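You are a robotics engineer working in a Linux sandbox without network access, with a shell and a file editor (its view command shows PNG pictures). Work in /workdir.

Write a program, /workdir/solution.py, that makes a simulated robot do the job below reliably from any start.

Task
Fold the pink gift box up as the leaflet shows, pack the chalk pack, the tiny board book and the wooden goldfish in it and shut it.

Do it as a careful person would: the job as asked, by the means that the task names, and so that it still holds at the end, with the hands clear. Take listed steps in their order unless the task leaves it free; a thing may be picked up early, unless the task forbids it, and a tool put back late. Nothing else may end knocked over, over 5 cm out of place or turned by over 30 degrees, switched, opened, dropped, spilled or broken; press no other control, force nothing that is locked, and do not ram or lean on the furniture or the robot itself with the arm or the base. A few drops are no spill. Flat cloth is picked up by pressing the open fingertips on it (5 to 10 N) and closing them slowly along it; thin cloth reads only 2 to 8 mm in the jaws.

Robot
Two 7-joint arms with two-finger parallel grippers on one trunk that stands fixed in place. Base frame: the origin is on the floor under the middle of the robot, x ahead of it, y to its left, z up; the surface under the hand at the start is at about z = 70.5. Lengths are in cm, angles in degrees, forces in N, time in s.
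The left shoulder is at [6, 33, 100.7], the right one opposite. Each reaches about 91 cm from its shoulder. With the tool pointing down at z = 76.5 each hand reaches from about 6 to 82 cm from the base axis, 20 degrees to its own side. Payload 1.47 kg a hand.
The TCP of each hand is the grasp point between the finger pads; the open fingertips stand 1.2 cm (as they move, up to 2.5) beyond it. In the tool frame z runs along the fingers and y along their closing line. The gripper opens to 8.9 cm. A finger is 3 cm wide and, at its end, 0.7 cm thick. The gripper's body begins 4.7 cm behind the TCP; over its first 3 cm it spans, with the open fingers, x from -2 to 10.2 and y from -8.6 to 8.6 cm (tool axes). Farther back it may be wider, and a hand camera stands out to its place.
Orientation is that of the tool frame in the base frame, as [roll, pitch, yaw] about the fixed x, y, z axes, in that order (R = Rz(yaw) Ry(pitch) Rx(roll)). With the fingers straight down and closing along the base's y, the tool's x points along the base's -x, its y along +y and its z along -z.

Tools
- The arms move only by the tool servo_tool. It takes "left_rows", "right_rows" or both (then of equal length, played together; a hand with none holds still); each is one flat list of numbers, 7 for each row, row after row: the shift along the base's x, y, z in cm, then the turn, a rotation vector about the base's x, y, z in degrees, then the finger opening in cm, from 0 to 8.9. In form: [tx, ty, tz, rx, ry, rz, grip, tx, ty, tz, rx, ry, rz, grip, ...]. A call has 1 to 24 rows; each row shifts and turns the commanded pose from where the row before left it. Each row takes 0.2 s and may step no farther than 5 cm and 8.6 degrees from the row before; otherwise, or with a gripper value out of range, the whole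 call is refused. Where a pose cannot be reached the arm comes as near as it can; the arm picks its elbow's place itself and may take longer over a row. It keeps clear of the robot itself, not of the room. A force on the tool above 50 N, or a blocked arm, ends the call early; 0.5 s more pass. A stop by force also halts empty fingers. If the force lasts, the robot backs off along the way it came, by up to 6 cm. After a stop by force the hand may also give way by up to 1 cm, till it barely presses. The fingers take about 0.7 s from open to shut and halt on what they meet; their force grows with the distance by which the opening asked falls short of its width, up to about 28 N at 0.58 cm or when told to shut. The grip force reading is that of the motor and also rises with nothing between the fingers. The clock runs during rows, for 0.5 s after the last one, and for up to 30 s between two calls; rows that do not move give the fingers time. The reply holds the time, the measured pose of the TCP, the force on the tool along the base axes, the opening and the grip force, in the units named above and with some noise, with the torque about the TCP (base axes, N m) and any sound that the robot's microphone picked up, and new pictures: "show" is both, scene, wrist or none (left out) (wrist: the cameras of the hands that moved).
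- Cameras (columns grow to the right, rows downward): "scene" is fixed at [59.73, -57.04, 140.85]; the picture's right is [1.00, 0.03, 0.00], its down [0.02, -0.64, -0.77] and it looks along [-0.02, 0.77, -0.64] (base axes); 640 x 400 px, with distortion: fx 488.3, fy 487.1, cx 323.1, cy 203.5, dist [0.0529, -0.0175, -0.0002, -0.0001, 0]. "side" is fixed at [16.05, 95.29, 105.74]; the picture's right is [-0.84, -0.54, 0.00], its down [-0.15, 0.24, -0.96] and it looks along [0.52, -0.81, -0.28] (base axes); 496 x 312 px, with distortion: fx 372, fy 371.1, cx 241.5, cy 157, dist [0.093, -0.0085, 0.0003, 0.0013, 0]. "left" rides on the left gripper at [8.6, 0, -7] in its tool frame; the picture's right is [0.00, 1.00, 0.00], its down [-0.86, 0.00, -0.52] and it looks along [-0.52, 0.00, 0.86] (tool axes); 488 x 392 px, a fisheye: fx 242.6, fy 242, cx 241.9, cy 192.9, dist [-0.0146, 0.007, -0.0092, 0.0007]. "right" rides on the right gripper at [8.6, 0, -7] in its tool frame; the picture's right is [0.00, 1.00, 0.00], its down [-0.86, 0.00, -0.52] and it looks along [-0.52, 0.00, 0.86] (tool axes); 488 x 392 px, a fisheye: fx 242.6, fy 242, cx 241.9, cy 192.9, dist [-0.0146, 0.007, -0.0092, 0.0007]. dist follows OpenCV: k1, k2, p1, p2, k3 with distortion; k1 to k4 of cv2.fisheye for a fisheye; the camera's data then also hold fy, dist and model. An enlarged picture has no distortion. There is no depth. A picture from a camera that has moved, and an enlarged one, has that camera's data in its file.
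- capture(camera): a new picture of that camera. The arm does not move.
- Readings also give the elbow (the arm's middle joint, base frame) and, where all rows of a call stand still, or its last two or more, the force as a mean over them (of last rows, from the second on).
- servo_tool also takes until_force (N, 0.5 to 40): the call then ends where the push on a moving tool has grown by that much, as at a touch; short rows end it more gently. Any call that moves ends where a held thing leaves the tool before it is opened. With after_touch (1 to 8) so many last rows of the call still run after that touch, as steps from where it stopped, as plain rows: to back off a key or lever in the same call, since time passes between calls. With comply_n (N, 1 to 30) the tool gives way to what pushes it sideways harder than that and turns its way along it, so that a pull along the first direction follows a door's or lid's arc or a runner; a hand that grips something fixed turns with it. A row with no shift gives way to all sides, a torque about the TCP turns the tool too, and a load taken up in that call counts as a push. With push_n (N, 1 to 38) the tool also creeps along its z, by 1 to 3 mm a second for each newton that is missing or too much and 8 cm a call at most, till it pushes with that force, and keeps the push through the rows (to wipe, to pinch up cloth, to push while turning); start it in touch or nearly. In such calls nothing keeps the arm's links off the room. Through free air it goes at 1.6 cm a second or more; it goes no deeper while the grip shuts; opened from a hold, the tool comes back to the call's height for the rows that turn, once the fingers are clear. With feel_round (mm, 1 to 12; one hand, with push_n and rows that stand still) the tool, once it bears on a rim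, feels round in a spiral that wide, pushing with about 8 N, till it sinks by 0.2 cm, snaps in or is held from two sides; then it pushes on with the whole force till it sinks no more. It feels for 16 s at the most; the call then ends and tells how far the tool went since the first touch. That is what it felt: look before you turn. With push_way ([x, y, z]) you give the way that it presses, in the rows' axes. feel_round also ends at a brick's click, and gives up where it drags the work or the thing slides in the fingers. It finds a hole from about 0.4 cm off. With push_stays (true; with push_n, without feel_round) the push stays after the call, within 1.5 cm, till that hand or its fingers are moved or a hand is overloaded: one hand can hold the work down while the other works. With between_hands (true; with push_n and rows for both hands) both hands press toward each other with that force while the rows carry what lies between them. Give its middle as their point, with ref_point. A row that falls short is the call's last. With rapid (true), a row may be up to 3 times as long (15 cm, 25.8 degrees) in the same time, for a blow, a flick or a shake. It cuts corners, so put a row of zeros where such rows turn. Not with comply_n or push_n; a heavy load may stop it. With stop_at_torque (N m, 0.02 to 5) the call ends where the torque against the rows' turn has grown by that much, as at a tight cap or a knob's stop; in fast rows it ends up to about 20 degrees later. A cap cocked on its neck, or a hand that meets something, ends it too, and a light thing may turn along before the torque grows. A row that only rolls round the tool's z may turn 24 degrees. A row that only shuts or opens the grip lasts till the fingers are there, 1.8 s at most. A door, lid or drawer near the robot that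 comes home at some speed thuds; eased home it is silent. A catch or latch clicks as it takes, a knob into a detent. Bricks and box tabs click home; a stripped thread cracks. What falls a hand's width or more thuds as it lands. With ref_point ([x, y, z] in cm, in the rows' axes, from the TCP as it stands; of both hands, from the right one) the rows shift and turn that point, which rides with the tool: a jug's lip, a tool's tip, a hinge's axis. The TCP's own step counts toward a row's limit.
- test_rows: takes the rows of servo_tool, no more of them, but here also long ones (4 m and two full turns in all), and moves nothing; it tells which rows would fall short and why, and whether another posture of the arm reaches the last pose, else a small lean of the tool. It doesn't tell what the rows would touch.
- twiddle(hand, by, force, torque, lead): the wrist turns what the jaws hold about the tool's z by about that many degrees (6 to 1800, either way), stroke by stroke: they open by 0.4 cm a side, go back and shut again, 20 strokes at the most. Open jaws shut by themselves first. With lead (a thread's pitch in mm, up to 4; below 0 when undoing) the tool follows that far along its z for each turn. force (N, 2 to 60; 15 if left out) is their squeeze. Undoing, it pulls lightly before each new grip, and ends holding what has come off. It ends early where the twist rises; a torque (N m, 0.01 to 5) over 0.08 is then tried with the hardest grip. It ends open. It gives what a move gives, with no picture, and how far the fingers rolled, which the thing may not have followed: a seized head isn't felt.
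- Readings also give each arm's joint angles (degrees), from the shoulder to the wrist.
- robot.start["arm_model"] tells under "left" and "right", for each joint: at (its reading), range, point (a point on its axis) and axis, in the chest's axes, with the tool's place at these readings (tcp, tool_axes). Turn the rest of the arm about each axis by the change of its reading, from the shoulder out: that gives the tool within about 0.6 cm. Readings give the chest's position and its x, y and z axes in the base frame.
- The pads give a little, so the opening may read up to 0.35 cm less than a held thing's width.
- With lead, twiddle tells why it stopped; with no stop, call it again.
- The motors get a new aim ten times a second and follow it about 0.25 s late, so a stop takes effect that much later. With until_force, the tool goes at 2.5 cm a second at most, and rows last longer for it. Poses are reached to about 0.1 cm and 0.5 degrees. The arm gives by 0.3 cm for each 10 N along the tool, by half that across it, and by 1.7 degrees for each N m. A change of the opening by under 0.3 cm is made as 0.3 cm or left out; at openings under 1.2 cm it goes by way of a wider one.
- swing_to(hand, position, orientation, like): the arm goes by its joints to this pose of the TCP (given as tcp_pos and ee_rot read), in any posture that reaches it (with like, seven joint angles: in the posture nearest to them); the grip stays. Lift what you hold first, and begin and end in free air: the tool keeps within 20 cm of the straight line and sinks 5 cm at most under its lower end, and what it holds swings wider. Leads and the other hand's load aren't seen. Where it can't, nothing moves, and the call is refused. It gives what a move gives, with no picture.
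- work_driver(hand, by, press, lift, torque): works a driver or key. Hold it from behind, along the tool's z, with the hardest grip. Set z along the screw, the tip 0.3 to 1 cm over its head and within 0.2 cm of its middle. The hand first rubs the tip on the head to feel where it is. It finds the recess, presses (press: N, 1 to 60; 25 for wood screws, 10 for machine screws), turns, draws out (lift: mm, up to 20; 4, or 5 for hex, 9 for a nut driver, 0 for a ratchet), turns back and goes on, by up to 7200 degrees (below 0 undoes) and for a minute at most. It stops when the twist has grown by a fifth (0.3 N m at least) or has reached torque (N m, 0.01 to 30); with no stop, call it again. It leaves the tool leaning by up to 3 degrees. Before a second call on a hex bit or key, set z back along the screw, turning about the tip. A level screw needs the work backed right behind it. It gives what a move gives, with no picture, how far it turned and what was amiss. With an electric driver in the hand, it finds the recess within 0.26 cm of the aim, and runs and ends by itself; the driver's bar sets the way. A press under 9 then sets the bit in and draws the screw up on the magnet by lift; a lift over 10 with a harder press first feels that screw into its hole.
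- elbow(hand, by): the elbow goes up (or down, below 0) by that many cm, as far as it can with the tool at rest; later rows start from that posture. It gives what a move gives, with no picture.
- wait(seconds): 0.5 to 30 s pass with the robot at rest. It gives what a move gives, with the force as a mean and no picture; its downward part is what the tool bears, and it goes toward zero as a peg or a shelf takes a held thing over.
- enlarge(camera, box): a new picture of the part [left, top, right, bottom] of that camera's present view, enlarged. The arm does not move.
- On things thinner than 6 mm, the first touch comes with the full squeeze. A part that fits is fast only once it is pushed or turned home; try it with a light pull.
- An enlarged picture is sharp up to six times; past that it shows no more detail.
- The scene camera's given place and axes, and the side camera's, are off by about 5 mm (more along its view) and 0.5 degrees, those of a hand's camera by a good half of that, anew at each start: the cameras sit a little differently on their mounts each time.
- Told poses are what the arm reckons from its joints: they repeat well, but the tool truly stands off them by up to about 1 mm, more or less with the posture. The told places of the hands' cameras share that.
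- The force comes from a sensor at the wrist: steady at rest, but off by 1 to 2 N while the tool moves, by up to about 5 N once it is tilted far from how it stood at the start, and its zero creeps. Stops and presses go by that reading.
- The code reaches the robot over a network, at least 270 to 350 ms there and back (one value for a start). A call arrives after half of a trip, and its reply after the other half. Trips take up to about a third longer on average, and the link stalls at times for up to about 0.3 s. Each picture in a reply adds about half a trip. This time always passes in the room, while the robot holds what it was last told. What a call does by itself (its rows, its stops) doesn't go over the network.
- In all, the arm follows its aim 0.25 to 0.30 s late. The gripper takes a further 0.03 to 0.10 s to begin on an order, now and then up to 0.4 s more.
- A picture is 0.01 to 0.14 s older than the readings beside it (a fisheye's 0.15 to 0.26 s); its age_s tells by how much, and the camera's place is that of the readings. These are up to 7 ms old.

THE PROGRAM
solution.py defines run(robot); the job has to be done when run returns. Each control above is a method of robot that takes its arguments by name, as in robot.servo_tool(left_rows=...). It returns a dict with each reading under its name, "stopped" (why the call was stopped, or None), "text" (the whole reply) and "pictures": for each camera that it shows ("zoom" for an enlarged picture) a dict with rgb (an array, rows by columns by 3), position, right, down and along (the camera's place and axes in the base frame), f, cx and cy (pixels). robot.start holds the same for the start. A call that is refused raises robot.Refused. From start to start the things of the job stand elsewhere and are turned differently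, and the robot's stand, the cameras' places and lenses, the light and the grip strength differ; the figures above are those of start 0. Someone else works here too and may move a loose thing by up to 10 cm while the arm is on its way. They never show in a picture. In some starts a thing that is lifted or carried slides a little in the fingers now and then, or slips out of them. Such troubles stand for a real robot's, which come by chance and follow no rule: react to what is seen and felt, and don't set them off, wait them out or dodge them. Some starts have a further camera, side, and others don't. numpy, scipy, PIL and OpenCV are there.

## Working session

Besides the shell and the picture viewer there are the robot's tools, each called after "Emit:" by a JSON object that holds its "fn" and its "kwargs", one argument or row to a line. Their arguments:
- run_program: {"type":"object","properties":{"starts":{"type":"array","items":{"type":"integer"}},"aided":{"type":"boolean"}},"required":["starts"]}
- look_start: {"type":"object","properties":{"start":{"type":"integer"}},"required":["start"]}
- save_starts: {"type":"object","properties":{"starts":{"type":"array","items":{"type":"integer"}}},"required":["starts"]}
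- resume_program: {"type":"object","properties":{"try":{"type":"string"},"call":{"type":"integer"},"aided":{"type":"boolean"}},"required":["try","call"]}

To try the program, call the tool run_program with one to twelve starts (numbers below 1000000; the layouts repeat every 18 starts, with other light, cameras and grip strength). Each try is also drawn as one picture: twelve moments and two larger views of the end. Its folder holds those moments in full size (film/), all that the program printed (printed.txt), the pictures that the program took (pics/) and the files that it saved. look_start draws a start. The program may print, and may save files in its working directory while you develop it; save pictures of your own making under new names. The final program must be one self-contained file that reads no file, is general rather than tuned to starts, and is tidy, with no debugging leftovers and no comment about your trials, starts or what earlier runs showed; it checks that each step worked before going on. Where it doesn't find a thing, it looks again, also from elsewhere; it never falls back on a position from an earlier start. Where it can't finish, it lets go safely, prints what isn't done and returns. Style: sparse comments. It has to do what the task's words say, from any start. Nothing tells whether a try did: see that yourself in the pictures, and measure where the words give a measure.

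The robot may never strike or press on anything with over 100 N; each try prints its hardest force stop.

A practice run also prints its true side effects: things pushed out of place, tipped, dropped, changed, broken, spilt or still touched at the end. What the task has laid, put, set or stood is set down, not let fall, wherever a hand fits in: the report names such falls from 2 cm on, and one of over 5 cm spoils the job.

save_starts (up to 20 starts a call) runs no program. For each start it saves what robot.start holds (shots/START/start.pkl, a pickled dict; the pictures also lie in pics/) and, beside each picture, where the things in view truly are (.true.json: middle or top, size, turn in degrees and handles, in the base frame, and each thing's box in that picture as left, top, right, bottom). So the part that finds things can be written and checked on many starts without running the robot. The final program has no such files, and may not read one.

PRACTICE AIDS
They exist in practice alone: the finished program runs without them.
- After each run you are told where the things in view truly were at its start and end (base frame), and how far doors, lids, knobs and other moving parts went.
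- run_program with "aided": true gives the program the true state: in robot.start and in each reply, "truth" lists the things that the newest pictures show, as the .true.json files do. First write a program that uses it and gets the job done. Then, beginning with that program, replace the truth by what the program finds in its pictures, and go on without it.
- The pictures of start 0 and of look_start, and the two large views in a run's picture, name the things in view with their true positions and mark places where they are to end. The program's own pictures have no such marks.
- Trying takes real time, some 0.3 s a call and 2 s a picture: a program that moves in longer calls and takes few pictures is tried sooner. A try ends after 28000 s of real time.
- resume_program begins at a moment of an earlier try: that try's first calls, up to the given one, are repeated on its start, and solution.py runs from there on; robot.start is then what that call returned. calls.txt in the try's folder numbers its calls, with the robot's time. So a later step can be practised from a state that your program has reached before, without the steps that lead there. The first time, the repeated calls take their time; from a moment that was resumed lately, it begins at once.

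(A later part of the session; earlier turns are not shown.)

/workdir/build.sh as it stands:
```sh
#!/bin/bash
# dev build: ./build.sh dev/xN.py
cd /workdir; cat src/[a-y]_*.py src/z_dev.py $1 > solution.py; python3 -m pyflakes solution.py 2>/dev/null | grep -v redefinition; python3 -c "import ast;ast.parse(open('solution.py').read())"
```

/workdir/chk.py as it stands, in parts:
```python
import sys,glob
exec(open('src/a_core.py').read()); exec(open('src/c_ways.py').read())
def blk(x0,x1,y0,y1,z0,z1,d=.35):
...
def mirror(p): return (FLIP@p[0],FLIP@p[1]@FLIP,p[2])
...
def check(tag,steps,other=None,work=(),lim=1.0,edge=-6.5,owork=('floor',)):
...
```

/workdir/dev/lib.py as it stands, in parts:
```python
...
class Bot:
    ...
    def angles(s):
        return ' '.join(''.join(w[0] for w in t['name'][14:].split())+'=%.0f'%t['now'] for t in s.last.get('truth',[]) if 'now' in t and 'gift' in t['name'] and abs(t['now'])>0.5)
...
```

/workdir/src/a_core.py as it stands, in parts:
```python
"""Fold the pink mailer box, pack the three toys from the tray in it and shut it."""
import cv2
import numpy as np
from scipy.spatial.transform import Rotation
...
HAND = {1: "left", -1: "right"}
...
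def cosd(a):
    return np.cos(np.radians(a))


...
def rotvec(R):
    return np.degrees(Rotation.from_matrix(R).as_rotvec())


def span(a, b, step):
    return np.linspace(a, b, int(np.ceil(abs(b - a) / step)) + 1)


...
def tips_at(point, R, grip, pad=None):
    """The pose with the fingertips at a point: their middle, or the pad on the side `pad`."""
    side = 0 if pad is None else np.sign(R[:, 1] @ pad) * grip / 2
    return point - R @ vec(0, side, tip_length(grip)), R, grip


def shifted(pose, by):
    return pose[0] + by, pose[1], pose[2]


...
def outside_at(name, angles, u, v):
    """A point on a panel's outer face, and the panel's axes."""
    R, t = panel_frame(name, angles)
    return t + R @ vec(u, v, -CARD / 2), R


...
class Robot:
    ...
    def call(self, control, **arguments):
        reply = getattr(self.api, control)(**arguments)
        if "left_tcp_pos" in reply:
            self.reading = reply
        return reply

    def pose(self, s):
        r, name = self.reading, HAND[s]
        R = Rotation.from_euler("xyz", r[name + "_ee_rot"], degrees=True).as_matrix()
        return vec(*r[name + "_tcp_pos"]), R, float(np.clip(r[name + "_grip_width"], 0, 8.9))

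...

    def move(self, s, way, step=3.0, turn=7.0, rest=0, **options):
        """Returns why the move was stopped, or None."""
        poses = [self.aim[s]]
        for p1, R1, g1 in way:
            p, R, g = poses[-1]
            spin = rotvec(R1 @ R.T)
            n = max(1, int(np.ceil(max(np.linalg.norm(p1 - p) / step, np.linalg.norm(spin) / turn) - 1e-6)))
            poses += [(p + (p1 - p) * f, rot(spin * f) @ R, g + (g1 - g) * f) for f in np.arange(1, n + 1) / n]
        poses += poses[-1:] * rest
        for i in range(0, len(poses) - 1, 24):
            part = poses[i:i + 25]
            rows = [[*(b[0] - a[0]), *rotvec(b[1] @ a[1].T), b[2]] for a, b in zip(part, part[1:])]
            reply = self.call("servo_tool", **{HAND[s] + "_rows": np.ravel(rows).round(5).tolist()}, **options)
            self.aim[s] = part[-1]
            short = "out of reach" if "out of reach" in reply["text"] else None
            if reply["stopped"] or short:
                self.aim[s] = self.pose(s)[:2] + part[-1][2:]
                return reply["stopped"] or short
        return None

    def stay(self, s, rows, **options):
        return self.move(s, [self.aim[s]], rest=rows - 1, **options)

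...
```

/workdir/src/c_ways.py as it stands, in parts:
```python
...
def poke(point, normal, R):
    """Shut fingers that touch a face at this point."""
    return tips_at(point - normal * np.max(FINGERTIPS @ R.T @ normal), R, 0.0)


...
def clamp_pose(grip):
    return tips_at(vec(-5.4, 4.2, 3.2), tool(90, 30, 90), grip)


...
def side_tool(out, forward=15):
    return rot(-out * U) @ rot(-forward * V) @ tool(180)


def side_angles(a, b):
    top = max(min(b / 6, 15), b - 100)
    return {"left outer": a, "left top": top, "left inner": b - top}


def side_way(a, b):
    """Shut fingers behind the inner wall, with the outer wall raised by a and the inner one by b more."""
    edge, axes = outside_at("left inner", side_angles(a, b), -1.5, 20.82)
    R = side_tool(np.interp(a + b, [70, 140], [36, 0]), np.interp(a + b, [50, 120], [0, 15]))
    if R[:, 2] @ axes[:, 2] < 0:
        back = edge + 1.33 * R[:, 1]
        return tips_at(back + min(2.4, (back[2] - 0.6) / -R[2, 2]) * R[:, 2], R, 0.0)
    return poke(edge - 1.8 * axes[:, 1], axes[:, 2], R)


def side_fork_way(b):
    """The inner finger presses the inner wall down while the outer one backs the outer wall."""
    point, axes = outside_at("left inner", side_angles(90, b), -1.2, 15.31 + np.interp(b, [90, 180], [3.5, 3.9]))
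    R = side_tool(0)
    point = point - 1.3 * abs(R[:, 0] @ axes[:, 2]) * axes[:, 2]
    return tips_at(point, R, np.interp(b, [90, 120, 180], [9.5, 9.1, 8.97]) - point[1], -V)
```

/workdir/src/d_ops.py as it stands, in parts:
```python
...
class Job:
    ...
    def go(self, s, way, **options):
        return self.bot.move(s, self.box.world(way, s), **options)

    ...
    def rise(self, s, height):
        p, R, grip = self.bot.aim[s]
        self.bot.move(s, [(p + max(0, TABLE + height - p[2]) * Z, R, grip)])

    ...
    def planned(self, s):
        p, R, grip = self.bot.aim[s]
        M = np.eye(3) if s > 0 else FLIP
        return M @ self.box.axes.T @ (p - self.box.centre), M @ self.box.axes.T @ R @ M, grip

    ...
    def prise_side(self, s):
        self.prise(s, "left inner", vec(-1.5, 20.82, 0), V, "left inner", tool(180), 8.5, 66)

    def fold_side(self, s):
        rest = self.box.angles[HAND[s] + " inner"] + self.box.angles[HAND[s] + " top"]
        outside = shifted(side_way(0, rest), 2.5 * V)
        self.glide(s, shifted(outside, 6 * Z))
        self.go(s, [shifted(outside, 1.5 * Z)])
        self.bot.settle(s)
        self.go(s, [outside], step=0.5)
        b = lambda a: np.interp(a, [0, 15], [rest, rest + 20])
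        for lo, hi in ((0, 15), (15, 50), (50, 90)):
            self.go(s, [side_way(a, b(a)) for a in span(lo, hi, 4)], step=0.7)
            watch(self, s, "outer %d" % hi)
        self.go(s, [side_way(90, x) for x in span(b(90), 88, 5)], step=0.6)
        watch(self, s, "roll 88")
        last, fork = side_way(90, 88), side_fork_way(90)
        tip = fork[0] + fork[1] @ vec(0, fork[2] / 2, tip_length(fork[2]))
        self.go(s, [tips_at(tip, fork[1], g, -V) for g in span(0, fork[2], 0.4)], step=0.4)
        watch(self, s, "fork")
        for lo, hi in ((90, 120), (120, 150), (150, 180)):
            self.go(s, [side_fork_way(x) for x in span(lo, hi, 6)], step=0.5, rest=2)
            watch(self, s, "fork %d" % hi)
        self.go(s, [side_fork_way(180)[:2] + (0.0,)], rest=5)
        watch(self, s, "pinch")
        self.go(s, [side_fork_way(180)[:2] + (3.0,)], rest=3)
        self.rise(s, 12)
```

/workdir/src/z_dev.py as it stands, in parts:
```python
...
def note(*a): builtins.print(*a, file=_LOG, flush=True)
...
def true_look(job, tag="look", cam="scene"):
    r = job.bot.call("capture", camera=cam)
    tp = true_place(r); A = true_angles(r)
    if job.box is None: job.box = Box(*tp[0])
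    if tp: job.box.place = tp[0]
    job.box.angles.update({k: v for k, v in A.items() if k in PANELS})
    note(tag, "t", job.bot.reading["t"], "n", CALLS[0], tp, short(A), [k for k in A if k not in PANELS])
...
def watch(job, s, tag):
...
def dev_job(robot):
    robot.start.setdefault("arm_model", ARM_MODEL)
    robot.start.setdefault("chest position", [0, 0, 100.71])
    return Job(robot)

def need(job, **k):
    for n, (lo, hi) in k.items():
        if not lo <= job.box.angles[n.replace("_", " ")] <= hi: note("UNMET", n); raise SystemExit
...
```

```bash
cd /workdir && tail -3 runs/028*/calls.txt | cut -c1-200; cat > dev/x6.py <<'E'
@guarded
def run(robot):
    job = dev_job(robot); bot = job.bot
    true_look(job)
    job.prise_side(1); job.rise(1, 8); true_look(job, "PRISED"); true_look(job, "PRISED", "left"); need(job, left_inner=(22, 50))
    job.fold_side(1); true_look(job, "SIDE")
E
./build.sh dev/x6.py
```

```text
166 394.6 s servo_tool
167 396.0 s servo_tool
168 396.3 s capture
```

Emit:
{"fn": "resume_program", "kwargs": {
  "try": "028_start2",
  "call": 168,
  "aided": true
}}

```text
start 2: the program ran to its end; ended at 478 s after 47 calls; force stops 0; side effects: gift box front is still touched; picture: runs/029_start2/film.png
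truly, at the start (base frame, cm): pink gift box middle [50.4, 26.2, 70.6], turned -85.0 degrees; chalk pack middle [53.6, -12.2, 71.9], turned -98.0 degrees; pink gift box inside top [50.8, 26.3, 70.8], turned -85.0 degrees; tiny board book middle [48.6, -22.7, 71.9], turned -81.0 degrees; wooden goldfish middle [44.8, -11.4, 71.9], turned -85.0 degrees; pink gift box right outer wall middle [51.3, 14.5, 70.6], turned to -0.0 degrees (shut 90.0, open 0.0); pink gift box front wall middle [42.1, 25.6, 70.6], turned to 0.0 degrees (shut 90.0, open 0.0); pink gift box right front ear middle [43.1, 14.7, 70.6], turned to -0.0 degrees (shut 90.0, open 0.0); pink gift box right wall top middle [51.6, 11.3, 70.6], turned to 0.0 degrees (shut 90.0, open 0.0); pink gift box back wall middle [58.7, 26.9, 70.6], turned to -0.0 degrees (shut 90.0, open 0.0); pink gift box right back ear middle [59.4, 16.0, 70.6], turned to 0.0 degrees (shut 90.0, open 0.0); pink gift box right inner wall middle [51.8, 8.1, 70.6], turned to 0.0 degrees (shut 90.0, open 0.0); wooden play tray middle [48.8, -18.2, 71.2], turned -93.0 degrees; pink gift box left outer wall middle [49.4, 37.9, 70.6], turned to -0.0 degrees (shut 90.0, open 0.0); pink gift box left front ear middle [41.4, 36.4, 70.6], turned to -0.0 degrees (shut 90.0, open 0.0); pink gift box left back ear middle [57.6, 37.7, 70.6], turned to 0.0 degrees (shut 90.0, open 0.0)
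truly, at the end (base frame, cm): pink gift box middle [43.2, 22.7, 70.6], turned -95.0 degrees; chalk pack middle [53.6, -12.2, 71.9], turned -98.0 degrees; pink gift box inside top [43.6, 22.7, 70.8], turned -95.0 degrees; tiny board book middle [48.6, -22.7, 71.9], turned -81.0 degrees; wooden goldfish middle [44.8, -11.4, 71.9], turned -85.0 degrees; pink gift box front wall middle [37.8, 23.2, 73.5], turned to 89.6 degrees (shut 90.0, open 0.0); pink gift box left inner wall middle [44.1, 32.7, 77.3], turned to 72.6 degrees (shut 90.0, open 0.0); pink gift box right front ear middle [36.9, 12.3, 73.4], turned to -1.1 degrees (shut 90.0, open 0.0); pink gift box left lid wing middle [50.2, 31.9, 81.6], turned to 0.0 degrees (shut 90.0, open 0.0); pink gift box left wall top middle [44.3, 35.1, 75.6], turned to 26.2 degrees (shut 90.0, open 0.0); pink gift box left front ear middle [40.9, 31.4, 73.4], turned to 90.0 degrees (shut 90.0, open 0.0); pink gift box right outer wall middle [42.2, 11.0, 70.7], turned to 0.1 degrees (shut 90.0, open 0.0); pink gift box left outer wall middle [44.2, 33.3, 72.9], turned to 51.8 degrees (shut 90.0, open 0.0); pink gift box left back ear middle [47.6, 31.0, 73.8], turned to 86.4 degrees (shut 90.0, open 0.0); pink gift box lid middle [49.3, 22.2, 81.5], turned to 17.2 degrees (shut 90.0, open 0.0); pink gift box right wall top middle [41.9, 7.8, 70.7], turned to 0.1 degrees (shut 90.0, open 0.0)
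truly, parts that move: pink gift box right outer wall turns from 90 (shut) to 0 (open) degrees: -0 at the start, -0 to 0.1 on the way, 0.1 at the end; pink gift box front wall turns from 90 (shut) to 0 (open) degrees: 0 at the start, 0 to 90.1 on the way, 89.6 at the end; pink gift box right front ear turns from 90 (shut) to 0 (open) degrees: -0 at the start, -1.2 to -0 on the way, -1.1 at the end; pink gift box right wall top turns from 90 (shut) to 0 (open) degrees: 0 at the start, 0 to 0.1 on the way, 0.1 at the end; pink gift box back wall turns from 90 (shut) to 0 (open) degrees: -0 at the start, -0 to 85.9 on the way, 77.9 at the end; pink gift box right back ear turns from 90 (shut) to 0 (open) degrees: 0 at the start, -1.2 to 0 on the way, -1.2 at the end; pink gift box right inner wall turns from 90 (shut) to 0 (open) degrees: 0 at the start, 0 to 0 on the way, 0 at the end; pink gift box left outer wall turns from 90 (shut) to 0 (open) degrees: -0 at the start, -0 to 90.5 on the way, 51.8 at the end
```

```bash
cd /workdir && ./lg
```

```text
== runs/029_start2
look t 396.3 n 1 (array([43.2, 22.8, -4.7]), 0, 70.7) back=75 front=90 lfe=93 lid=17 rbe=-1 rfe=-1 []
table -0.025863986500216568
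  edge       err [-0.03 -0.15  0.06] [ 0. -0.  0.] F [0.5 6.6 0.8] w 0.00 | back=75 front=90 lbe=88 lfe=93 rbe=-1 rfe=-1 | d [ 0.  -0.1 -0.4] tilt 0 n 11
  prise 22   err [ 0.01 -0.27  0.1 ] [ 0. -1.  0.] F [0.8 8.4 1.8] w 0.00 | back=75 front=90 lbe=88 lfe=93 li=10 lt=10 rbe=-1 rfe=-1 | d [ 0.  -0.1 -0.4] tilt 0 n 13
  prise 44   err [ 0.04 -0.26  0.17] [ 0. -0.  0.] F [-0.3  8.1  4.3] w 0.00 | back=75 front=90 lbe=88 lfe=93 li=25 lt=14 rbe=-1 rfe=-1 | d [ 0.  -0.2 -0.5] tilt 0 n 15
  prise 66   err [ 0.02 -0.29  0.36] [ 0. -0.  0.] F [-0.2  5.5  6.4] w 0.00 | back=75 front=90 lbe=88 lfe=93 li=51 lt=9 rfe=-1 | d [ 0.  -0.2 -0.5] tilt 0 n 17
PRISED t 428.1 n 21 (array([43.2 , 22.6 , -5.07]), 0, 70.7) back=75 front=90 lfe=93 li=23 rbe=-1 rfe=-1 []
PRISED t 428.1 n 22 (array([43.2 , 22.6 , -5.07]), 0, 70.7) back=75 front=90 lfe=93 li=23 rbe=-1 rfe=-1 []
  outer 15   err [-0.03 -0.01 -0.  ] [ 0.  0. -0.] F [-0.2  1.1 -0.2] w 0.00 | back=75 front=90 lbe=88 lfe=93 li=37 lo=14 lt=7 rbe=-1 rfe=-1 | d [0.  0.  0.2] tilt 0 n 28
  outer 50   err [ 0.01  0.01 -0.02] [-0. -0. -0.] F [0.4 1.1 0.2] w 0.00 | back=75 front=90 lbe=88 lfe=93 li=44 lo=43 lt=10 rfe=-1 | d [0.  0.  0.2] tilt 0 n 30
  outer 90   err [ 0.04 -0.04 -0.02] [-0. -0. -0.] F [0.  0.8 1.2] w 0.00 | front=90 lbe=89 lfe=93 li=39 lo=87 lt=8 lid=17 rfe=-1 | d [0.  0.  0.1] tilt 0 n 32
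  roll 88    err [ 0.04 -0.02  0.05] [ 0. -0. -0.] F [-0.1  1.1  1.9] w 0.00 | back=75 front=90 lbe=91 lfe=93 li=73 lo=90 lt=15 lid=17 rfe=-1 | d [0.  0.  0.2] tilt 0 n 34
  fork       err [ 0.02  0.01 -0.03] [-0. -0. -0.] F [0.2 0.3 1.9] w 4.39 | back=75 front=90 lbe=88 lfe=93 li=98 lo=53 lt=11 rfe=-1 | d [0.  0.  0.2] tilt 0 n 36
  fork 120   err [ 0.12 -0.04  0.02] [-0.  0. -0.] F [0.4 0.2 1.7] w 3.96 | back=75 front=90 lbe=90 lfe=93 li=106 lo=90 lt=12 lid=17 rfe=-1 | d [0.  0.  0.2] tilt 0 n 38
   stopped 39 stopped in row 8 (left hand): the held thing left the tool; the commanded pose is now the 
  fork 150   err [0. 0. 0.] [0. 0. 0.] F [-0.9 -0.3  8.1] w 2.97 | back=75 front=90 lbe=90 lfe=93 li=125 lo=90 lt=19 rfe=-1 | d [0.  0.  0.2] tilt 0 n 40
  fork 180   err [ 0.09 -0.36  0.44] [-0. -0.  0.] F [-4.4 -8.2 22.6] w 1.84 | back=76 front=90 lbe=90 lfe=91 li=124 lo=90 lt=43 rfe=-1 | d [0.  0.  0.2] tilt 0 n 42
  pinch      err [ 0.1  -0.06  0.15] [-0. -0.  0.] F [-0.8 -2.4  7.7] w 1.08 | back=77 front=90 lbe=90 lfe=90 li=124 lo=90 lt=53 rfe=-1 | d [0.  0.  0.2] tilt 0 n 44
SIDE t 477.2 n 47 (array([43.2 , 22.7 , -4.94]), 0, 70.6) front=90 lbe=86 lfe=90 li=73 lo=52 lt=26 lid=17 rfe=-1 []
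```

```bash
cd /workdir && ls runs/029*/pics | head -60; ls runs/029*/film; cat runs/029*/calls.txt | tail -14; cat dev/lib.py | head -70
```

```text
209_scene.json
209_scene.png
210_scene.json
210_scene.png
220_scene.json
220_scene.png
222_scene.json
222_scene.png
224_scene.json
224_scene.png
226_scene.json
226_scene.png
230_scene.json
230_scene.png
231_left.json
231_left.png
237_scene.json
237_scene.png
239_scene.json
239_scene.png
241_scene.json
241_scene.png
243_scene.json
243_scene.png
245_scene.json
245_scene.png
247_scene.json
247_scene.png
249_scene.json
249_scene.png
251_scene.json
251_scene.png
253_scene.json
253_scene.png
256_scene.json
256_scene.png
00_299s.png
01_335s.png
02_378s.png
03_397s.png
04_418s.png
05_424s.png
06_439s.png
07_450s.png
08_459s.png
09_468s.png
10_473s.png
11_478s.png
202 453.0 s capture
203 458.6 s servo_tool
204 458.9 s capture
205 463.1 s servo_tool
206 463.4 s capture
207 467.7 s servo_tool
208 468.0 s capture
209 470.6 s servo_tool
210 470.9 s capture
211 473.1 s servo_tool
212 473.4 s capture
213 475.8 s servo_tool
214 477.2 s servo_tool
215 477.5 s capture
import numpy as np, cv2, pickle
from scipy.spatial.transform import Rotation as Rot
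def rot(v): return Rot.from_rotvec(np.radians(np.asarray(v,float))).as_matrix()
def rotvec(R): return np.degrees(Rot.from_matrix(R).as_rotvec())
def Rx(a): return rot([a,0,0])
def Ry(a): return rot([0,a,0])
def Rz(a): return rot([0,0,a])
def V(*a): return np.array(a,float)
DOWN=np.diag([-1.,1,-1])
def tip_len(w):
    q=np.arccos((w/2+2.6-3.5)/5.5)
    return 5.91+5.5*np.sin(q)+6.1-15.0
class Bot:
    def __init__(s,robot):
        s.robot=robot; s.r=robot.start; s.take(robot.start)
        s.grip={h:min(8.9,max(0,s.r[h+'_grip_width'])) for h in ('left','right')}
        s.cmd={h:s.pose(h) for h in ('left','right')}
    def take(s,r):
        if 'left_tcp_pos' in r: s.r=r
        s.last=r
        return r
    def pose(s,h):
        return np.array(s.r[h+'_tcp_pos']),Rot.from_euler('xyz',s.r[h+'_ee_rot'],degrees=True).as_matrix()
    def tip(s,h):
        p,R=s.pose(h); return p+R[:,2]*tip_len(s.r[h+'_grip_width'])
    def F(s,h): return np.array(s.r.get(h+'_mean force',s.r[h+'_wrist_force']))
    def rows(s,h,way,step,turn):
        p,R=s.cmd[h]; g=s.grip[h]; out=[]
        for w in way:
            p1,R1,g1=w[:3]
            st=w[3] if len(w)>3 else step
            if p1 is None: p1=p
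            if R1 is None: R1=R
            if g1 is None: g1=g
            d=np.asarray(p1)-p; rv=rotvec(R1@R.T)
            n=max(1,int(np.ceil(max(np.linalg.norm(d)/st,np.linalg.norm(rv)/turn)-1e-6)))
            for i in range(n): out.append([*(d/n),*(rv/n),g+(g1-g)*(i+1)/n])
            p,R,g=np.asarray(p1),R1,g1
        return out
    def go(s,left=None,right=None,step=3.,turn=7.,rest=0,log=None,**kw):
        R={h:s.rows(h,w,step,turn) for h,w in (('left',left),('right',right)) if w is not None}
        n=max(len(v) for v in R.values())+rest
        for h,v in R.items():
            while len(v)<n: v.append([0]*6+[v[-1][6]])
        for i in range(0,n,24):
            k=dict(kw)
            if i+24<n: k.pop('show',None)
            r=s.take(s.robot.servo_tool(**{h+'_rows':[float(x) for row in v[i:i+24] for x in row] for h,v in R.items()},**k))
            for h,v in R.items():
                s.grip[h]=v[min(i+23,n-1)][6]
                p,Q=s.cmd[h]; way=[(p,Q)]
                for row in v[i:i+24]:
                    for f in range(20): p=p+np.array(row[:3])/20; Q=rot(np.array(row[3:6])/20)@Q; way.append((p,Q))
                if r['stopped']:
                    pm,Qm=s.pose(h); p,Q=min(way,key=lambda w:np.linalg.norm(w[0]-pm)+np.abs(w[1]-Qm).sum())
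                s.cmd[h]=(p,Q)
            ex=[l for l in r['text'].split('\n') if not l.startswith(('left_','right_','t:','chest','left joints','right joints','stopped'))]
            if ex: print('   !',ex)
            if r['stopped']: print('   stopped:',r['stopped'][:90]); break
        if log is not None: s.log(log,list(R))
        return r
    def log(s,tag,hs=('left','right')):
        print(tag,'t',s.r['t'],*[f"{h[0]} err {(s.pose(h)[0]-s.cmd[h][0]).round(2).tolist()} {rotvec(s.pose(h)[1]@s.cmd[h][1].T).round(1).tolist()} F {s.F(h).round(2).tolist()} w {s.r[h+'_grip_width']}" for h in hs],s.angles())
    def angles(s):
        return ' '.join(''.join(w[0] for w in t['name'][14:].split())+'=%.0f'%t['now'] for t in s.last.get('truth',[]) if 'now' in t and 'gift' in t['name'] and abs(t['now'])>0.5)
    def zoom(s,cam,P,half):
        if cam in('scene','side') and cam not in s.robot.start['pictures']: s.robot.start['pictures'][cam]=s.robot.capture(camera=cam)['pictures'][cam]
        c=s.robot.start['pictures'][cam] if cam in('scene','side') else s.cam(cam)
        x,y=project(c,P); H,W=c['rgb'].shape[:2]
        hw=half*c['f']/np.linalg.norm(P-c['position']); hh=hw*H/W if cam in('scene','side') else hw
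```

View /workdir/runs/029_start2/film.png

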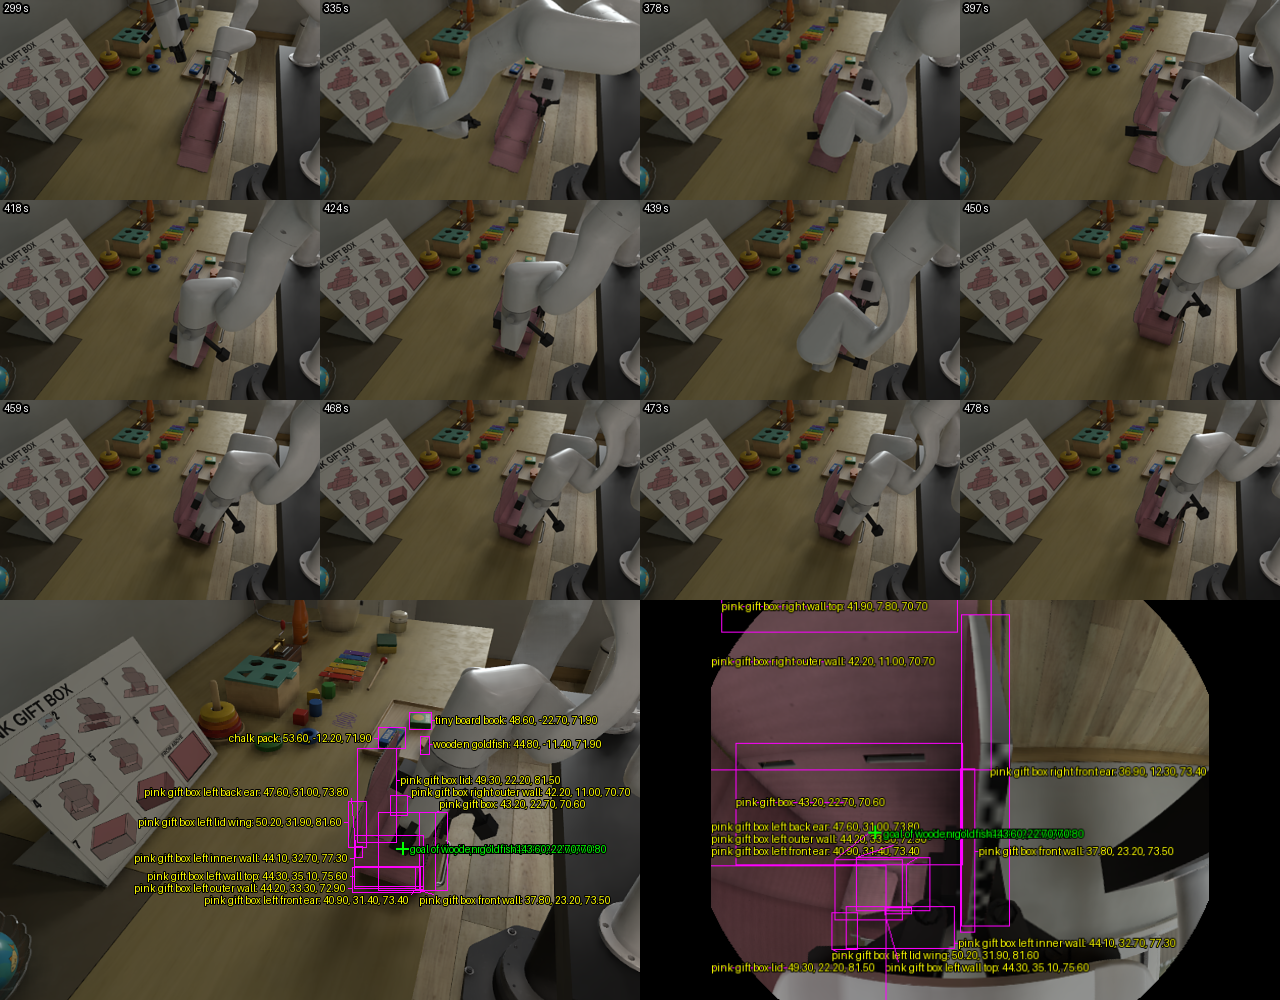

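```bash
cd /workdir && cat > dev/x6.py <<'E'
@guarded
def run(robot):
    job = dev_job(robot); bot = job.bot
    true_look(job); s = 1
    bot.aim[s] = bot.aim[s][:2] + (0.0,)
    bot.call("capture", camera="left")
    for i in range(4):
        bot.move(s, [shifted(bot.aim[s], -0.35 * Z)], step=0.2, rest=2)
        watch(job, s, "down %d" % i); note(job.planned(s)[0])
    bot.call("capture", camera="left")
    bot.move(s, [bot.aim[s][:2] + (3.0,)], rest=3)
    watch(job, s, "open")
    job.rise(s, 12); true_look(job, "SIDE", "left")
E
./build.sh dev/x6.py
```

```text
(no output)
```

Emit:
{"fn": "resume_program", "kwargs": {
  "try": "029_start2",
  "call": 212,
  "aided": true
}}

```text
start 2: the program ran to its end; ended at 488 s after 15 calls; force stops 0; side effects: gift box front is still touched; picture: runs/030_start2/film.png
truly, at the start (base frame, cm): pink gift box middle [50.4, 26.2, 70.6], turned -85.0 degrees; chalk pack middle [53.6, -12.2, 71.9], turned -98.0 degrees; pink gift box inside top [50.8, 26.3, 70.8], turned -85.0 degrees; tiny board book middle [48.6, -22.7, 71.9], turned -81.0 degrees; wooden goldfish middle [44.8, -11.4, 71.9], turned -85.0 degrees; pink gift box right outer wall middle [51.3, 14.5, 70.6], turned to -0.0 degrees (shut 90.0, open 0.0); pink gift box front wall middle [42.1, 25.6, 70.6], turned to 0.0 degrees (shut 90.0, open 0.0); pink gift box right front ear middle [43.1, 14.7, 70.6], turned to -0.0 degrees (shut 90.0, open 0.0); pink gift box right wall top middle [51.6, 11.3, 70.6], turned to 0.0 degrees (shut 90.0, open 0.0); pink gift box back wall middle [58.7, 26.9, 70.6], turned to -0.0 degrees (shut 90.0, open 0.0); pink gift box right back ear middle [59.4, 16.0, 70.6], turned to 0.0 degrees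 (shut 90.0, open 0.0); pink gift box right inner wall middle [51.8, 8.1, 70.6], turned to 0.0 degrees (shut 90.0, open 0.0); wooden play tray middle [48.8, -18.2, 71.2], turned -93.0 degrees; pink gift box left outer wall middle [49.4, 37.9, 70.6], turned to -0.0 degrees (shut 90.0, open 0.0); pink gift box left front ear middle [41.4, 36.4, 70.6], turned to -0.0 degrees (shut 90.0, open 0.0); pink gift box left back ear middle [57.6, 37.7, 70.6], turned to 0.0 degrees (shut 90.0, open 0.0)
truly, at the end (base frame, cm): pink gift box middle [43.2, 22.7, 70.7], turned -95.0 degrees; chalk pack middle [53.6, -12.2, 71.9], turned -98.0 degrees; pink gift box inside top [43.6, 22.6, 70.8], turned -95.0 degrees; tiny board book middle [48.6, -22.7, 71.9], turned -81.0 degrees; wooden goldfish middle [44.8, -11.4, 71.9], turned -85.0 degrees; pink gift box front wall middle [37.8, 23.1, 73.5], turned to 89.6 degrees (shut 90.0, open 0.0); pink gift box left inner wall middle [44.1, 32.4, 76.9], turned to 72.6 degrees (shut 90.0, open 0.0); pink gift box right front ear middle [36.8, 12.3, 73.4], turned to -1.1 degrees (shut 90.0, open 0.0); pink gift box left lid wing middle [49.7, 32.0, 81.6], turned to 0.0 degrees (shut 90.0, open 0.0); pink gift box left wall top middle [44.3, 35.1, 75.6], turned to 33.9 degrees (shut 90.0, open 0.0); pink gift box left front ear middle [40.9, 31.4, 73.4], turned to 89.8 degrees (shut 90.0, open 0.0); pink gift box right outer wall middle [42.2, 11.0, 70.7], turned to 0.1 degrees (shut 90.0, open 0.0); pink gift box left outer wall middle [44.2, 33.3, 72.9], turned to 51.9 degrees (shut 90.0, open 0.0); pink gift box left back ear middle [47.5, 31.0, 73.8], turned to 87.2 degrees (shut 90.0, open 0.0); pink gift box lid middle [48.8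, 22.2, 81.6], turned to 17.2 degrees (shut 90.0, open 0.0); pink gift box right wall top middle [41.9, 7.8, 70.7], turned to 0.0 degrees (shut 90.0, open 0.0)
truly, parts that move: pink gift box right outer wall turns from 90 (shut) to 0 (open) degrees: -0 at the start, -0 to 0.1 on the way, 0.1 at the end; pink gift box front wall turns from 90 (shut) to 0 (open) degrees: 0 at the start, 0 to 89.8 on the way, 89.6 at the end; pink gift box right front ear turns from 90 (shut) to 0 (open) degrees: -0 at the start, -1.1 to -0 on the way, -1.1 at the end; pink gift box right wall top turns from 90 (shut) to 0 (open) degrees: 0 at the start, 0 to 0.1 on the way, 0 at the end; pink gift box back wall turns from 90 (shut) to 0 (open) degrees: -0 at the start, -0 to 80.8 on the way, 80.8 at the end; pink gift box right back ear turns from 90 (shut) to 0 (open) degrees: 0 at the start, -1.2 to 0 on the way, -1.2 at the end; pink gift box right inner wall turns from 90 (shut) to 0 (open) degrees: 0 at the start, 0 to 0 on the way, 0 at the end; pink gift box left outer wall turns from 90 (shut) to 0 (open) degrees: -0 at the start, -0 to 90.5 on the way, 51.9 at the end
```

```bash
cd /workdir && ./lg; ls runs/030*/pics
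```

```text
== runs/030_start2
look t 473.4 n 1 (array([43.2 , 22.6 , -4.88]), 0, 70.6) back=77 front=90 lbe=90 lfe=90 li=124 lo=90 lt=54 rfe=-1 []
  down 0     err [-0.02  0.08  0.3 ] [-0. -0. -0.] F [-2.5 -0.2 17.9] w 0.97 | back=78 front=90 lbe=90 lfe=90 li=122 lo=90 lt=56 rfe=-1 | d [0. 0. 0.] tilt 0 n 4
[-1.7   8.49  4.41]
  down 1     err [-0.01  0.09  0.57] [-0. -0. -0.] F [-5.2 -0.5 28.2] w 0.92 | back=79 front=90 lbe=90 lfe=90 li=121 lo=90 lt=58 rfe=-1 | d [0. 0. 0.] tilt 0 n 6
[-1.7   8.49  4.06]
  down 2     err [0.03 0.11 0.63] [-0. -0. -0.] F [-4.8 -1.6 29. ] w 0.92 | back=80 front=90 lbe=90 lfe=90 li=120 lo=90 lt=59 rfe=-1 | d [0. 0. 0.] tilt 0 n 8
[-1.7   8.49  3.71]
  down 3     err [0.07 0.1  0.66] [ 0. -0. -0.] F [-3.2 -0.4 29.6] w 0.92 | back=81 front=90 lbe=90 lfe=90 li=119 lo=90 lt=61 rfe=-1 | d [ 0.   0.1 -0. ] tilt 0 n 10
[-1.7   8.49  3.36]
  open       err [0.1  0.14 0.65] [ 0. -0.  0.] F [ 0.1 -0.8  0.3] w 3.04 | back=81 front=90 lbe=89 lfe=90 li=114 lo=90 lt=52 rfe=-1 | d [0.  0.1 0.2] tilt 0 n 13
SIDE t 487.4 n 15 (array([43.2, 22.7, -4.8]), 0, 70.6) front=90 lbe=87 lfe=90 li=73 lo=52 lt=34 lid=17 rfe=-1 []
258_scene.json
258_scene.png
259_scene.json
259_scene.png
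260_left.json
260_left.png
262_scene.json
262_scene.png
264_scene.json
264_scene.png
266_scene.json
266_scene.png
268_scene.json
268_scene.png
269_left.json
269_left.png
271_scene.json
271_scene.png
273_left.json
273_left.png
```

```bash
cd /workdir && cat > mont.py <<'E'
import sys,cv2,numpy as np
# mont.py out scale cols [crop x0,y0,x1,y1|-] files...
out,sc,cols,crop=sys.argv[1],float(sys.argv[2]),int(sys.argv[3]),sys.argv[4]
ims=[]
for f in sys.argv[5:]:
    im=cv2.imread(f)
    if crop!='-':
        x0,y0,x1,y1=map(int,crop.split(',')); im=im[y0:y1,x0:x1]
    im=(255*(im/255.)**0.65).astype(np.uint8)
    im=cv2.resize(im,None,fx=sc,fy=sc,interpolation=cv2.INTER_CUBIC)
    cv2.putText(im,f.split('/')[-1][:-4],(3,12),0,.4,(0,255,255)); ims.append(im)
h=max(i.shape[0] for i in ims); w=max(i.shape[1] for i in ims)
ims=[np.pad(i,((0,h-i.shape[0]),(0,w-i.shape[1]),(0,0))) for i in ims]
while len(ims)%cols: ims.append(ims[0]*0)
cv2.imwrite(out,np.vstack([np.hstack(ims[i:i+cols]) for i in range(0,len(ims),cols)]))
E
python3 mont.py v/m.jpg 1.5 3 110,60,390,380 runs/030*/pics/*left.png
```

```text
(no output)
```

View /workdir/v/m.jpg

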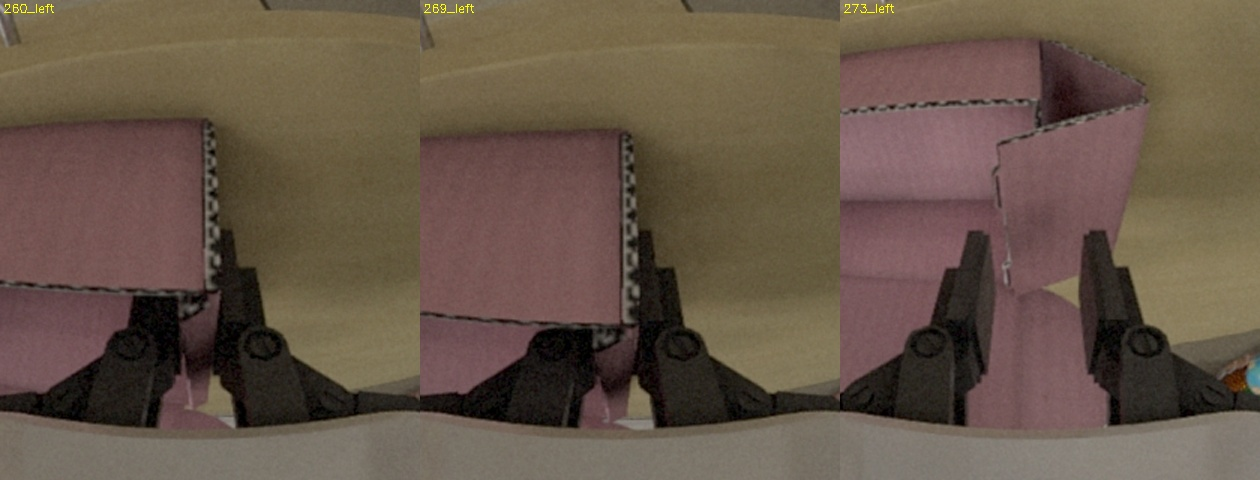

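```bash
cd /workdir && python3 - <<'E'
p='src/c_ways.py'; s=open(p).read()
i=s.index('def side_angles')
s=s[:i]+'''def side_angles(a, b):
    top = np.interp(b, [0, 55, 150, 168, 180], [0, 9, 100, 97, 85])
    return {"left outer": a, "left top": top, "left inner": b - top}


def side_way(a, b):
    """Shut fingers behind the inner wall, with the outer wall raised by a and the inner one by b more."""
    edge, axes = outside_at("left inner", side_angles(a, b), -1.5, 20.82)
    R = side_tool(np.interp(a + b, [70, 140], [36, 25]), np.interp(a + b, [50, 120], [0, 15]))
    if R[:, 2] @ axes[:, 2] < 0:
        back = edge + 1.33 * R[:, 1]
        return tips_at(back + min(2.4, (back[2] - 0.6) / -R[2, 2]) * R[:, 2], R, 0.0)
    return poke(edge - np.interp(a + b, [110, 140], [1.8, 3.0]) * axes[:, 1], axes[:, 2], R)


def side_fork_way(b):
    """One finger backs the outer wall, the other rolls the inner one over; close to the creases both of them give."""
    depth = np.interp(b, [110, 150, 180], [2.0, 3.2, 3.9])
    point, axes = outside_at("left inner", side_angles(90, b), -1.2, 15.31 + depth)
    out = np.interp(b, [90, 135], [25, 0])
    R = side_tool(out)
    point = point - 1.3 * abs(R[:, 0] @ axes[:, 2]) * axes[:, 2]
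    return tips_at(point, R, (np.interp(b, [50, 90, 120, 180], [10.1, 9.4, 9.15, 8.97]) - point[1]) / cosd(out), -V)
'''
open(p,'w').write(s)
p='src/d_ops.py'; s=open(p).read()
i=s.index('        self.go(s, [side_way(90, x) for x')
s=s[:i]+'''        self.go(s, [side_fork_way(55)], step=0.2)
        watch(self, s, "fork")
        for lo, hi in ((55, 75), (75, 95), (95, 120), (120, 150), (150, 170), (170, 180)):
            self.go(s, [side_fork_way(x) for x in span(lo, hi, 4)], step=0.4, rest=2)
            watch(self, s, "fork %d" % hi)
        self.go(s, [side_fork_way(180)[:2] + (0.0,)], rest=5)
        watch(self, s, "pinch")
        self.go(s, [side_fork_way(180)[:2] + (3.0,)], rest=3)
        self.rise(s, 12)
'''
open(p,'w').write(s)
p='src/a_core.py'; s=open(p).read()
a=s.index('        for i in range(0, len(poses) - 1, 24):'); b=s.index('    def stay(')
s=s[:a]+'''        while len(poses) > 1:
            part = poses[:25]
            rows = [[*(b[0] - a[0]), *rotvec(b[1] @ a[1].T), b[2]] for a, b in zip(part, part[1:])]
            reply = self.call("servo_tool", **{HAND[s] + "_rows": np.ravel(rows).round(5).tolist()}, **options)
            why = reply["stopped"] or ("out of reach" if "out of reach" in reply["text"] else None)
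            self.aim[s] = self.pose(s)[:2] + part[-1][2:] if why else part[-1]
            if why and "left the tool" in why and not carrying:
                row = int(re.search(r"row (\\d+)", why + " row 24").group(1))
                return self.move(s, poses[min(row, len(part) - 1):], step, turn, **options)
            if why:
                return why
            poses = poses[24:]
        return None

'''+s[b:]
s=s.replace('def move(self, s, way, step=3.0, turn=7.0, rest=0, **options):','def move(self, s, way, step=3.0, turn=7.0, rest=0, carrying=False, **options):').replace('import cv2\n','import re\n\nimport cv2\n',1)
open(p,'w').write(s)
E
cat > dev/x6.py <<'E'
@guarded
def run(robot):
    job = dev_job(robot); bot = job.bot
    true_look(job); job.box.angles["left inner"] = 23
    job.fold_side(1); true_look(job, "SIDE", "left")
E
./build.sh dev/x6.py; cat > c1.py <<'E'
exec(open('chk.py').read())
C=mirror(clamp_pose(.28))
for w,l in ((75,12),(87,19)):
  A={'front':90,'back':w,'lid':l,'left back ear':88,'left front ear':88}; ow=('floor','front')
  check('slift',[((a,b),side_way(a,b),{**A,**side_angles(a,b)}) for a,b in((0,30),(0,40),(10,50),(25,50),(40,50),(60,50),(90,50))],C,['left inner'],owork=ow)
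  check('fork',[(a,side_fork_way(a),{**A,**side_angles(90,a)}) for a in range(55,181,10)],C,['left inner','left outer','left top','left front ear','left back ear'],owork=ow)
E
python3 c1.py
```

```text
slift | hands 9.9@(90, 50) | other link/front 0.2@(0, 30); f+/table 0.2@(0, 30); f-/table 0.6@(0, 30); other f+/right front ear 0.9@(0, 30); other f-/right front ear 0.9@(0, 30)
fork | hands 6.2@135 | link/left outer 0.1@175; other link/front 0.2@55; link/left top 0.3@175; link/left inner 0.4@175; link/left front ear 0.5@175; other f+/right front ear 0.9@55; other f-/right front ear 0.9@55
slift | hands 9.9@(90, 50) | other link/front 0.2@(0, 30); f+/table 0.2@(0, 30); f-/table 0.6@(0, 30); other f+/right front ear 0.9@(0, 30); other f-/right front ear 0.9@(0, 30)
fork | hands 6.2@135 | link/left outer 0.1@175; other link/front 0.2@55; link/left top 0.3@175; link/left inner 0.4@175; link/left front ear 0.5@175; blackbox/flap 0.8@125; other f+/right front ear 0.9@55; other f-/right front ear 0.9@55
```

Emit:
{"fn": "resume_program", "kwargs": {
  "try": "029_start2",
  "call": 190,
  "aided": true
}}

```text
start 2: the program ran to its end; ended at 478 s after 30 calls; force stops 0; side effects: gift box front is still touched; picture: runs/031_start2/film.png
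truly, at the start (base frame, cm): pink gift box middle [50.4, 26.2, 70.6], turned -85.0 degrees; chalk pack middle [53.6, -12.2, 71.9], turned -98.0 degrees; pink gift box inside top [50.8, 26.3, 70.8], turned -85.0 degrees; tiny board book middle [48.6, -22.7, 71.9], turned -81.0 degrees; wooden goldfish middle [44.8, -11.4, 71.9], turned -85.0 degrees; pink gift box right outer wall middle [51.3, 14.5, 70.6], turned to -0.0 degrees (shut 90.0, open 0.0); pink gift box front wall middle [42.1, 25.6, 70.6], turned to 0.0 degrees (shut 90.0, open 0.0); pink gift box right front ear middle [43.1, 14.7, 70.6], turned to -0.0 degrees (shut 90.0, open 0.0); pink gift box right wall top middle [51.6, 11.3, 70.6], turned to 0.0 degrees (shut 90.0, open 0.0); pink gift box back wall middle [58.7, 26.9, 70.6], turned to -0.0 degrees (shut 90.0, open 0.0); pink gift box right back ear middle [59.4, 16.0, 70.6], turned to 0.0 degrees (shut 90.0, open 0.0); pink gift box right inner wall middle [51.8, 8.1, 70.6], turned to 0.0 degrees (shut 90.0, open 0.0); wooden play tray middle [48.8, -18.2, 71.2], turned -93.0 degrees; pink gift box left outer wall middle [49.4, 37.9, 70.6], turned to -0.0 degrees (shut 90.0, open 0.0); pink gift box left front ear middle [41.4, 36.4, 70.6], turned to -0.0 degrees (shut 90.0, open 0.0); pink gift box left back ear middle [57.6, 37.7, 70.6], turned to 0.0 degrees (shut 90.0, open 0.0)
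truly, at the end (base frame, cm): pink gift box middle [43.2, 22.7, 70.7], turned -95.0 degrees; chalk pack middle [53.6, -12.2, 71.9], turned -98.0 degrees; pink gift box inside top [43.6, 22.7, 70.8], turned -95.0 degrees; tiny board book middle [48.6, -22.7, 71.9], turned -81.0 degrees; wooden goldfish middle [44.8, -11.4, 71.9], turned -85.0 degrees; pink gift box front wall middle [37.8, 23.2, 73.5], turned to 89.6 degrees (shut 90.0, open 0.0); pink gift box left inner wall middle [44.1, 32.6, 77.2], turned to 72.4 degrees (shut 90.0, open 0.0); pink gift box right front ear middle [36.9, 12.4, 73.4], turned to -1.1 degrees (shut 90.0, open 0.0); pink gift box left lid wing middle [50.0, 32.0, 81.6], turned to 0.0 degrees (shut 90.0, open 0.0); pink gift box left wall top middle [44.3, 35.1, 75.6], turned to 29.2 degrees (shut 90.0, open 0.0); pink gift box left front ear middle [40.9, 31.4, 73.4], turned to 90.0 degrees (shut 90.0, open 0.0); pink gift box right outer wall middle [42.2, 11.0, 70.7], turned to 0.1 degrees (shut 90.0, open 0.0); pink gift box left outer wall middle [44.1, 33.3, 72.9], turned to 51.9 degrees (shut 90.0, open 0.0); pink gift box left back ear middle [47.6, 31.0, 73.8], turned to 87.0 degrees (shut 90.0, open 0.0); pink gift box lid middle [49.2, 22.2, 81.6], turned to 17.2 degrees (shut 90.0, open 0.0); pink gift box right wall top middle [42.0, 7.8, 70.7], turned to 0.1 degrees (shut 90.0, open 0.0)
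truly, parts that move: pink gift box right outer wall turns from 90 (shut) to 0 (open) degrees: -0 at the start, -0 to 0.1 on the way, 0.1 at the end; pink gift box front wall turns from 90 (shut) to 0 (open) degrees: 0 at the start, 0 to 89.8 on the way, 89.6 at the end; pink gift box right front ear turns from 90 (shut) to 0 (open) degrees: -0 at the start, -1.1 to -0 on the way, -1.1 at the end; pink gift box right wall top turns from 90 (shut) to 0 (open) degrees: 0 at the start, 0 to 0.1 on the way, 0.1 at the end; pink gift box back wall turns from 90 (shut) to 0 (open) degrees: -0 at the start, -0 to 79 on the way, 79 at the end; pink gift box right back ear turns from 90 (shut) to 0 (open) degrees: 0 at the start, -1.2 to 0 on the way, -1.2 at the end; pink gift box right inner wall turns from 90 (shut) to 0 (open) degrees: 0 at the start, 0 to 0 on the way, 0 at the end; pink gift box left outer wall turns from 90 (shut) to 0 (open) degrees: -0 at the start, -0 to 90.6 on the way, 51.9 at the end
```

```bash
cd /workdir && ./lg
```

```text
== runs/031_start2
look t 428.9 n 1 (array([43.2 , 22.6 , -5.07]), 0, 70.7) back=75 front=90 lfe=93 li=23 rbe=-1 rfe=-1 []
  outer 15   err [-0.03  0.02  0.  ] [ 0.  0. -0.] F [ 0.3  1.2 -0.2] w 0.00 | back=75 front=90 lbe=88 lfe=93 li=37 lo=14 lt=7 rbe=-1 rfe=-1 | d [0. 0. 0.] tilt 0 n 7
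  outer 50   err [-0.05 -0.   -0.05] [-0. -0. -0.] F [-0.1  1.6  1.2] w 0.00 | back=75 front=90 lbe=88 lfe=93 li=43 lo=44 lt=10 rfe=-1 | d [0.  0.  0.2] tilt 0 n 9
  outer 90   err [-0.02  0.06  0.06] [ 0. -0. -0.] F [0.4 0.1 2.4] w 0.00 | front=90 lbe=88 lfe=93 li=48 lo=82 lt=12 lid=17 rfe=-1 | d [0.  0.  0.1] tilt 0 n 11
  fork       err [0.01 0.04 0.05] [-0.  0. -0.] F [-0.5  0.5  2.5] w 2.92 | back=75 front=90 lbe=90 lfe=93 li=44 lo=90 lt=10 rfe=-1 | d [0.  0.  0.2] tilt 0 n 13
  fork 75    err [0.04 0.17 0.14] [-0.  0. -0.] F [0.1 2.1 3.4] w 3.24 | back=75 front=90 lbe=91 lfe=93 li=54 lo=91 lt=17 rfe=-1 | d [0.  0.  0.2] tilt 0 n 15
  fork 95    err [0.05 0.05 0.15] [-0.  0.  0.] F [0.5 1.9 3.6] w 3.29 | front=90 lbe=92 lfe=93 li=68 lo=90 lt=26 lid=17 rfe=-1 | d [0.  0.  0.1] tilt 0 n 17
  fork 120   err [0.06 0.06 0.02] [-0.  0.  0.] F [ 0.4 -0.2  2.7] w 2.99 | back=75 front=90 lbe=91 lfe=93 li=95 lo=90 lt=28 lid=17 rfe=-1 | d [0.  0.  0.2] tilt 0 n 19
  fork 150   err [ 0.   -0.05  0.19] [-0. -0. -0.] F [-1.1 -1.2  5.1] w 2.76 | back=75 front=90 lbe=89 lfe=93 li=119 lo=90 lt=28 rfe=-1 | d [0.  0.  0.2] tilt 0 n 21
  fork 170   err [ 0.01 -0.26  0.65] [-0.  0. -0.] F [-5.4 -7.1 17.2] w 2.28 | back=76 front=90 lbe=89 lfe=93 li=117 lo=90 lt=41 rfe=-1 | d [0.  0.  0.2] tilt 0 n 23
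  fork 180   err [ 0.02 -0.17  0.47] [-0.  0.  0.] F [-3.1 -6.  13.3] w 1.36 | back=77 front=90 lbe=90 lfe=90 li=123 lo=90 lt=49 rfe=-1 | d [0.  0.  0.2] tilt 0 n 25
  pinch      err [0.02 0.03 0.35] [-0.  0. -0.] F [-1.9 -3.  11. ] w 0.97 | back=78 front=90 lbe=90 lfe=90 li=123 lo=90 lt=56 rfe=-1 | d [0.  0.  0.2] tilt 0 n 27
SIDE t 477.4 n 30 (array([43.2 , 22.7 , -4.96]), 0, 70.7) front=90 lbe=87 lfe=90 li=72 lo=52 lt=29 lid=17 rfe=-1 []
```

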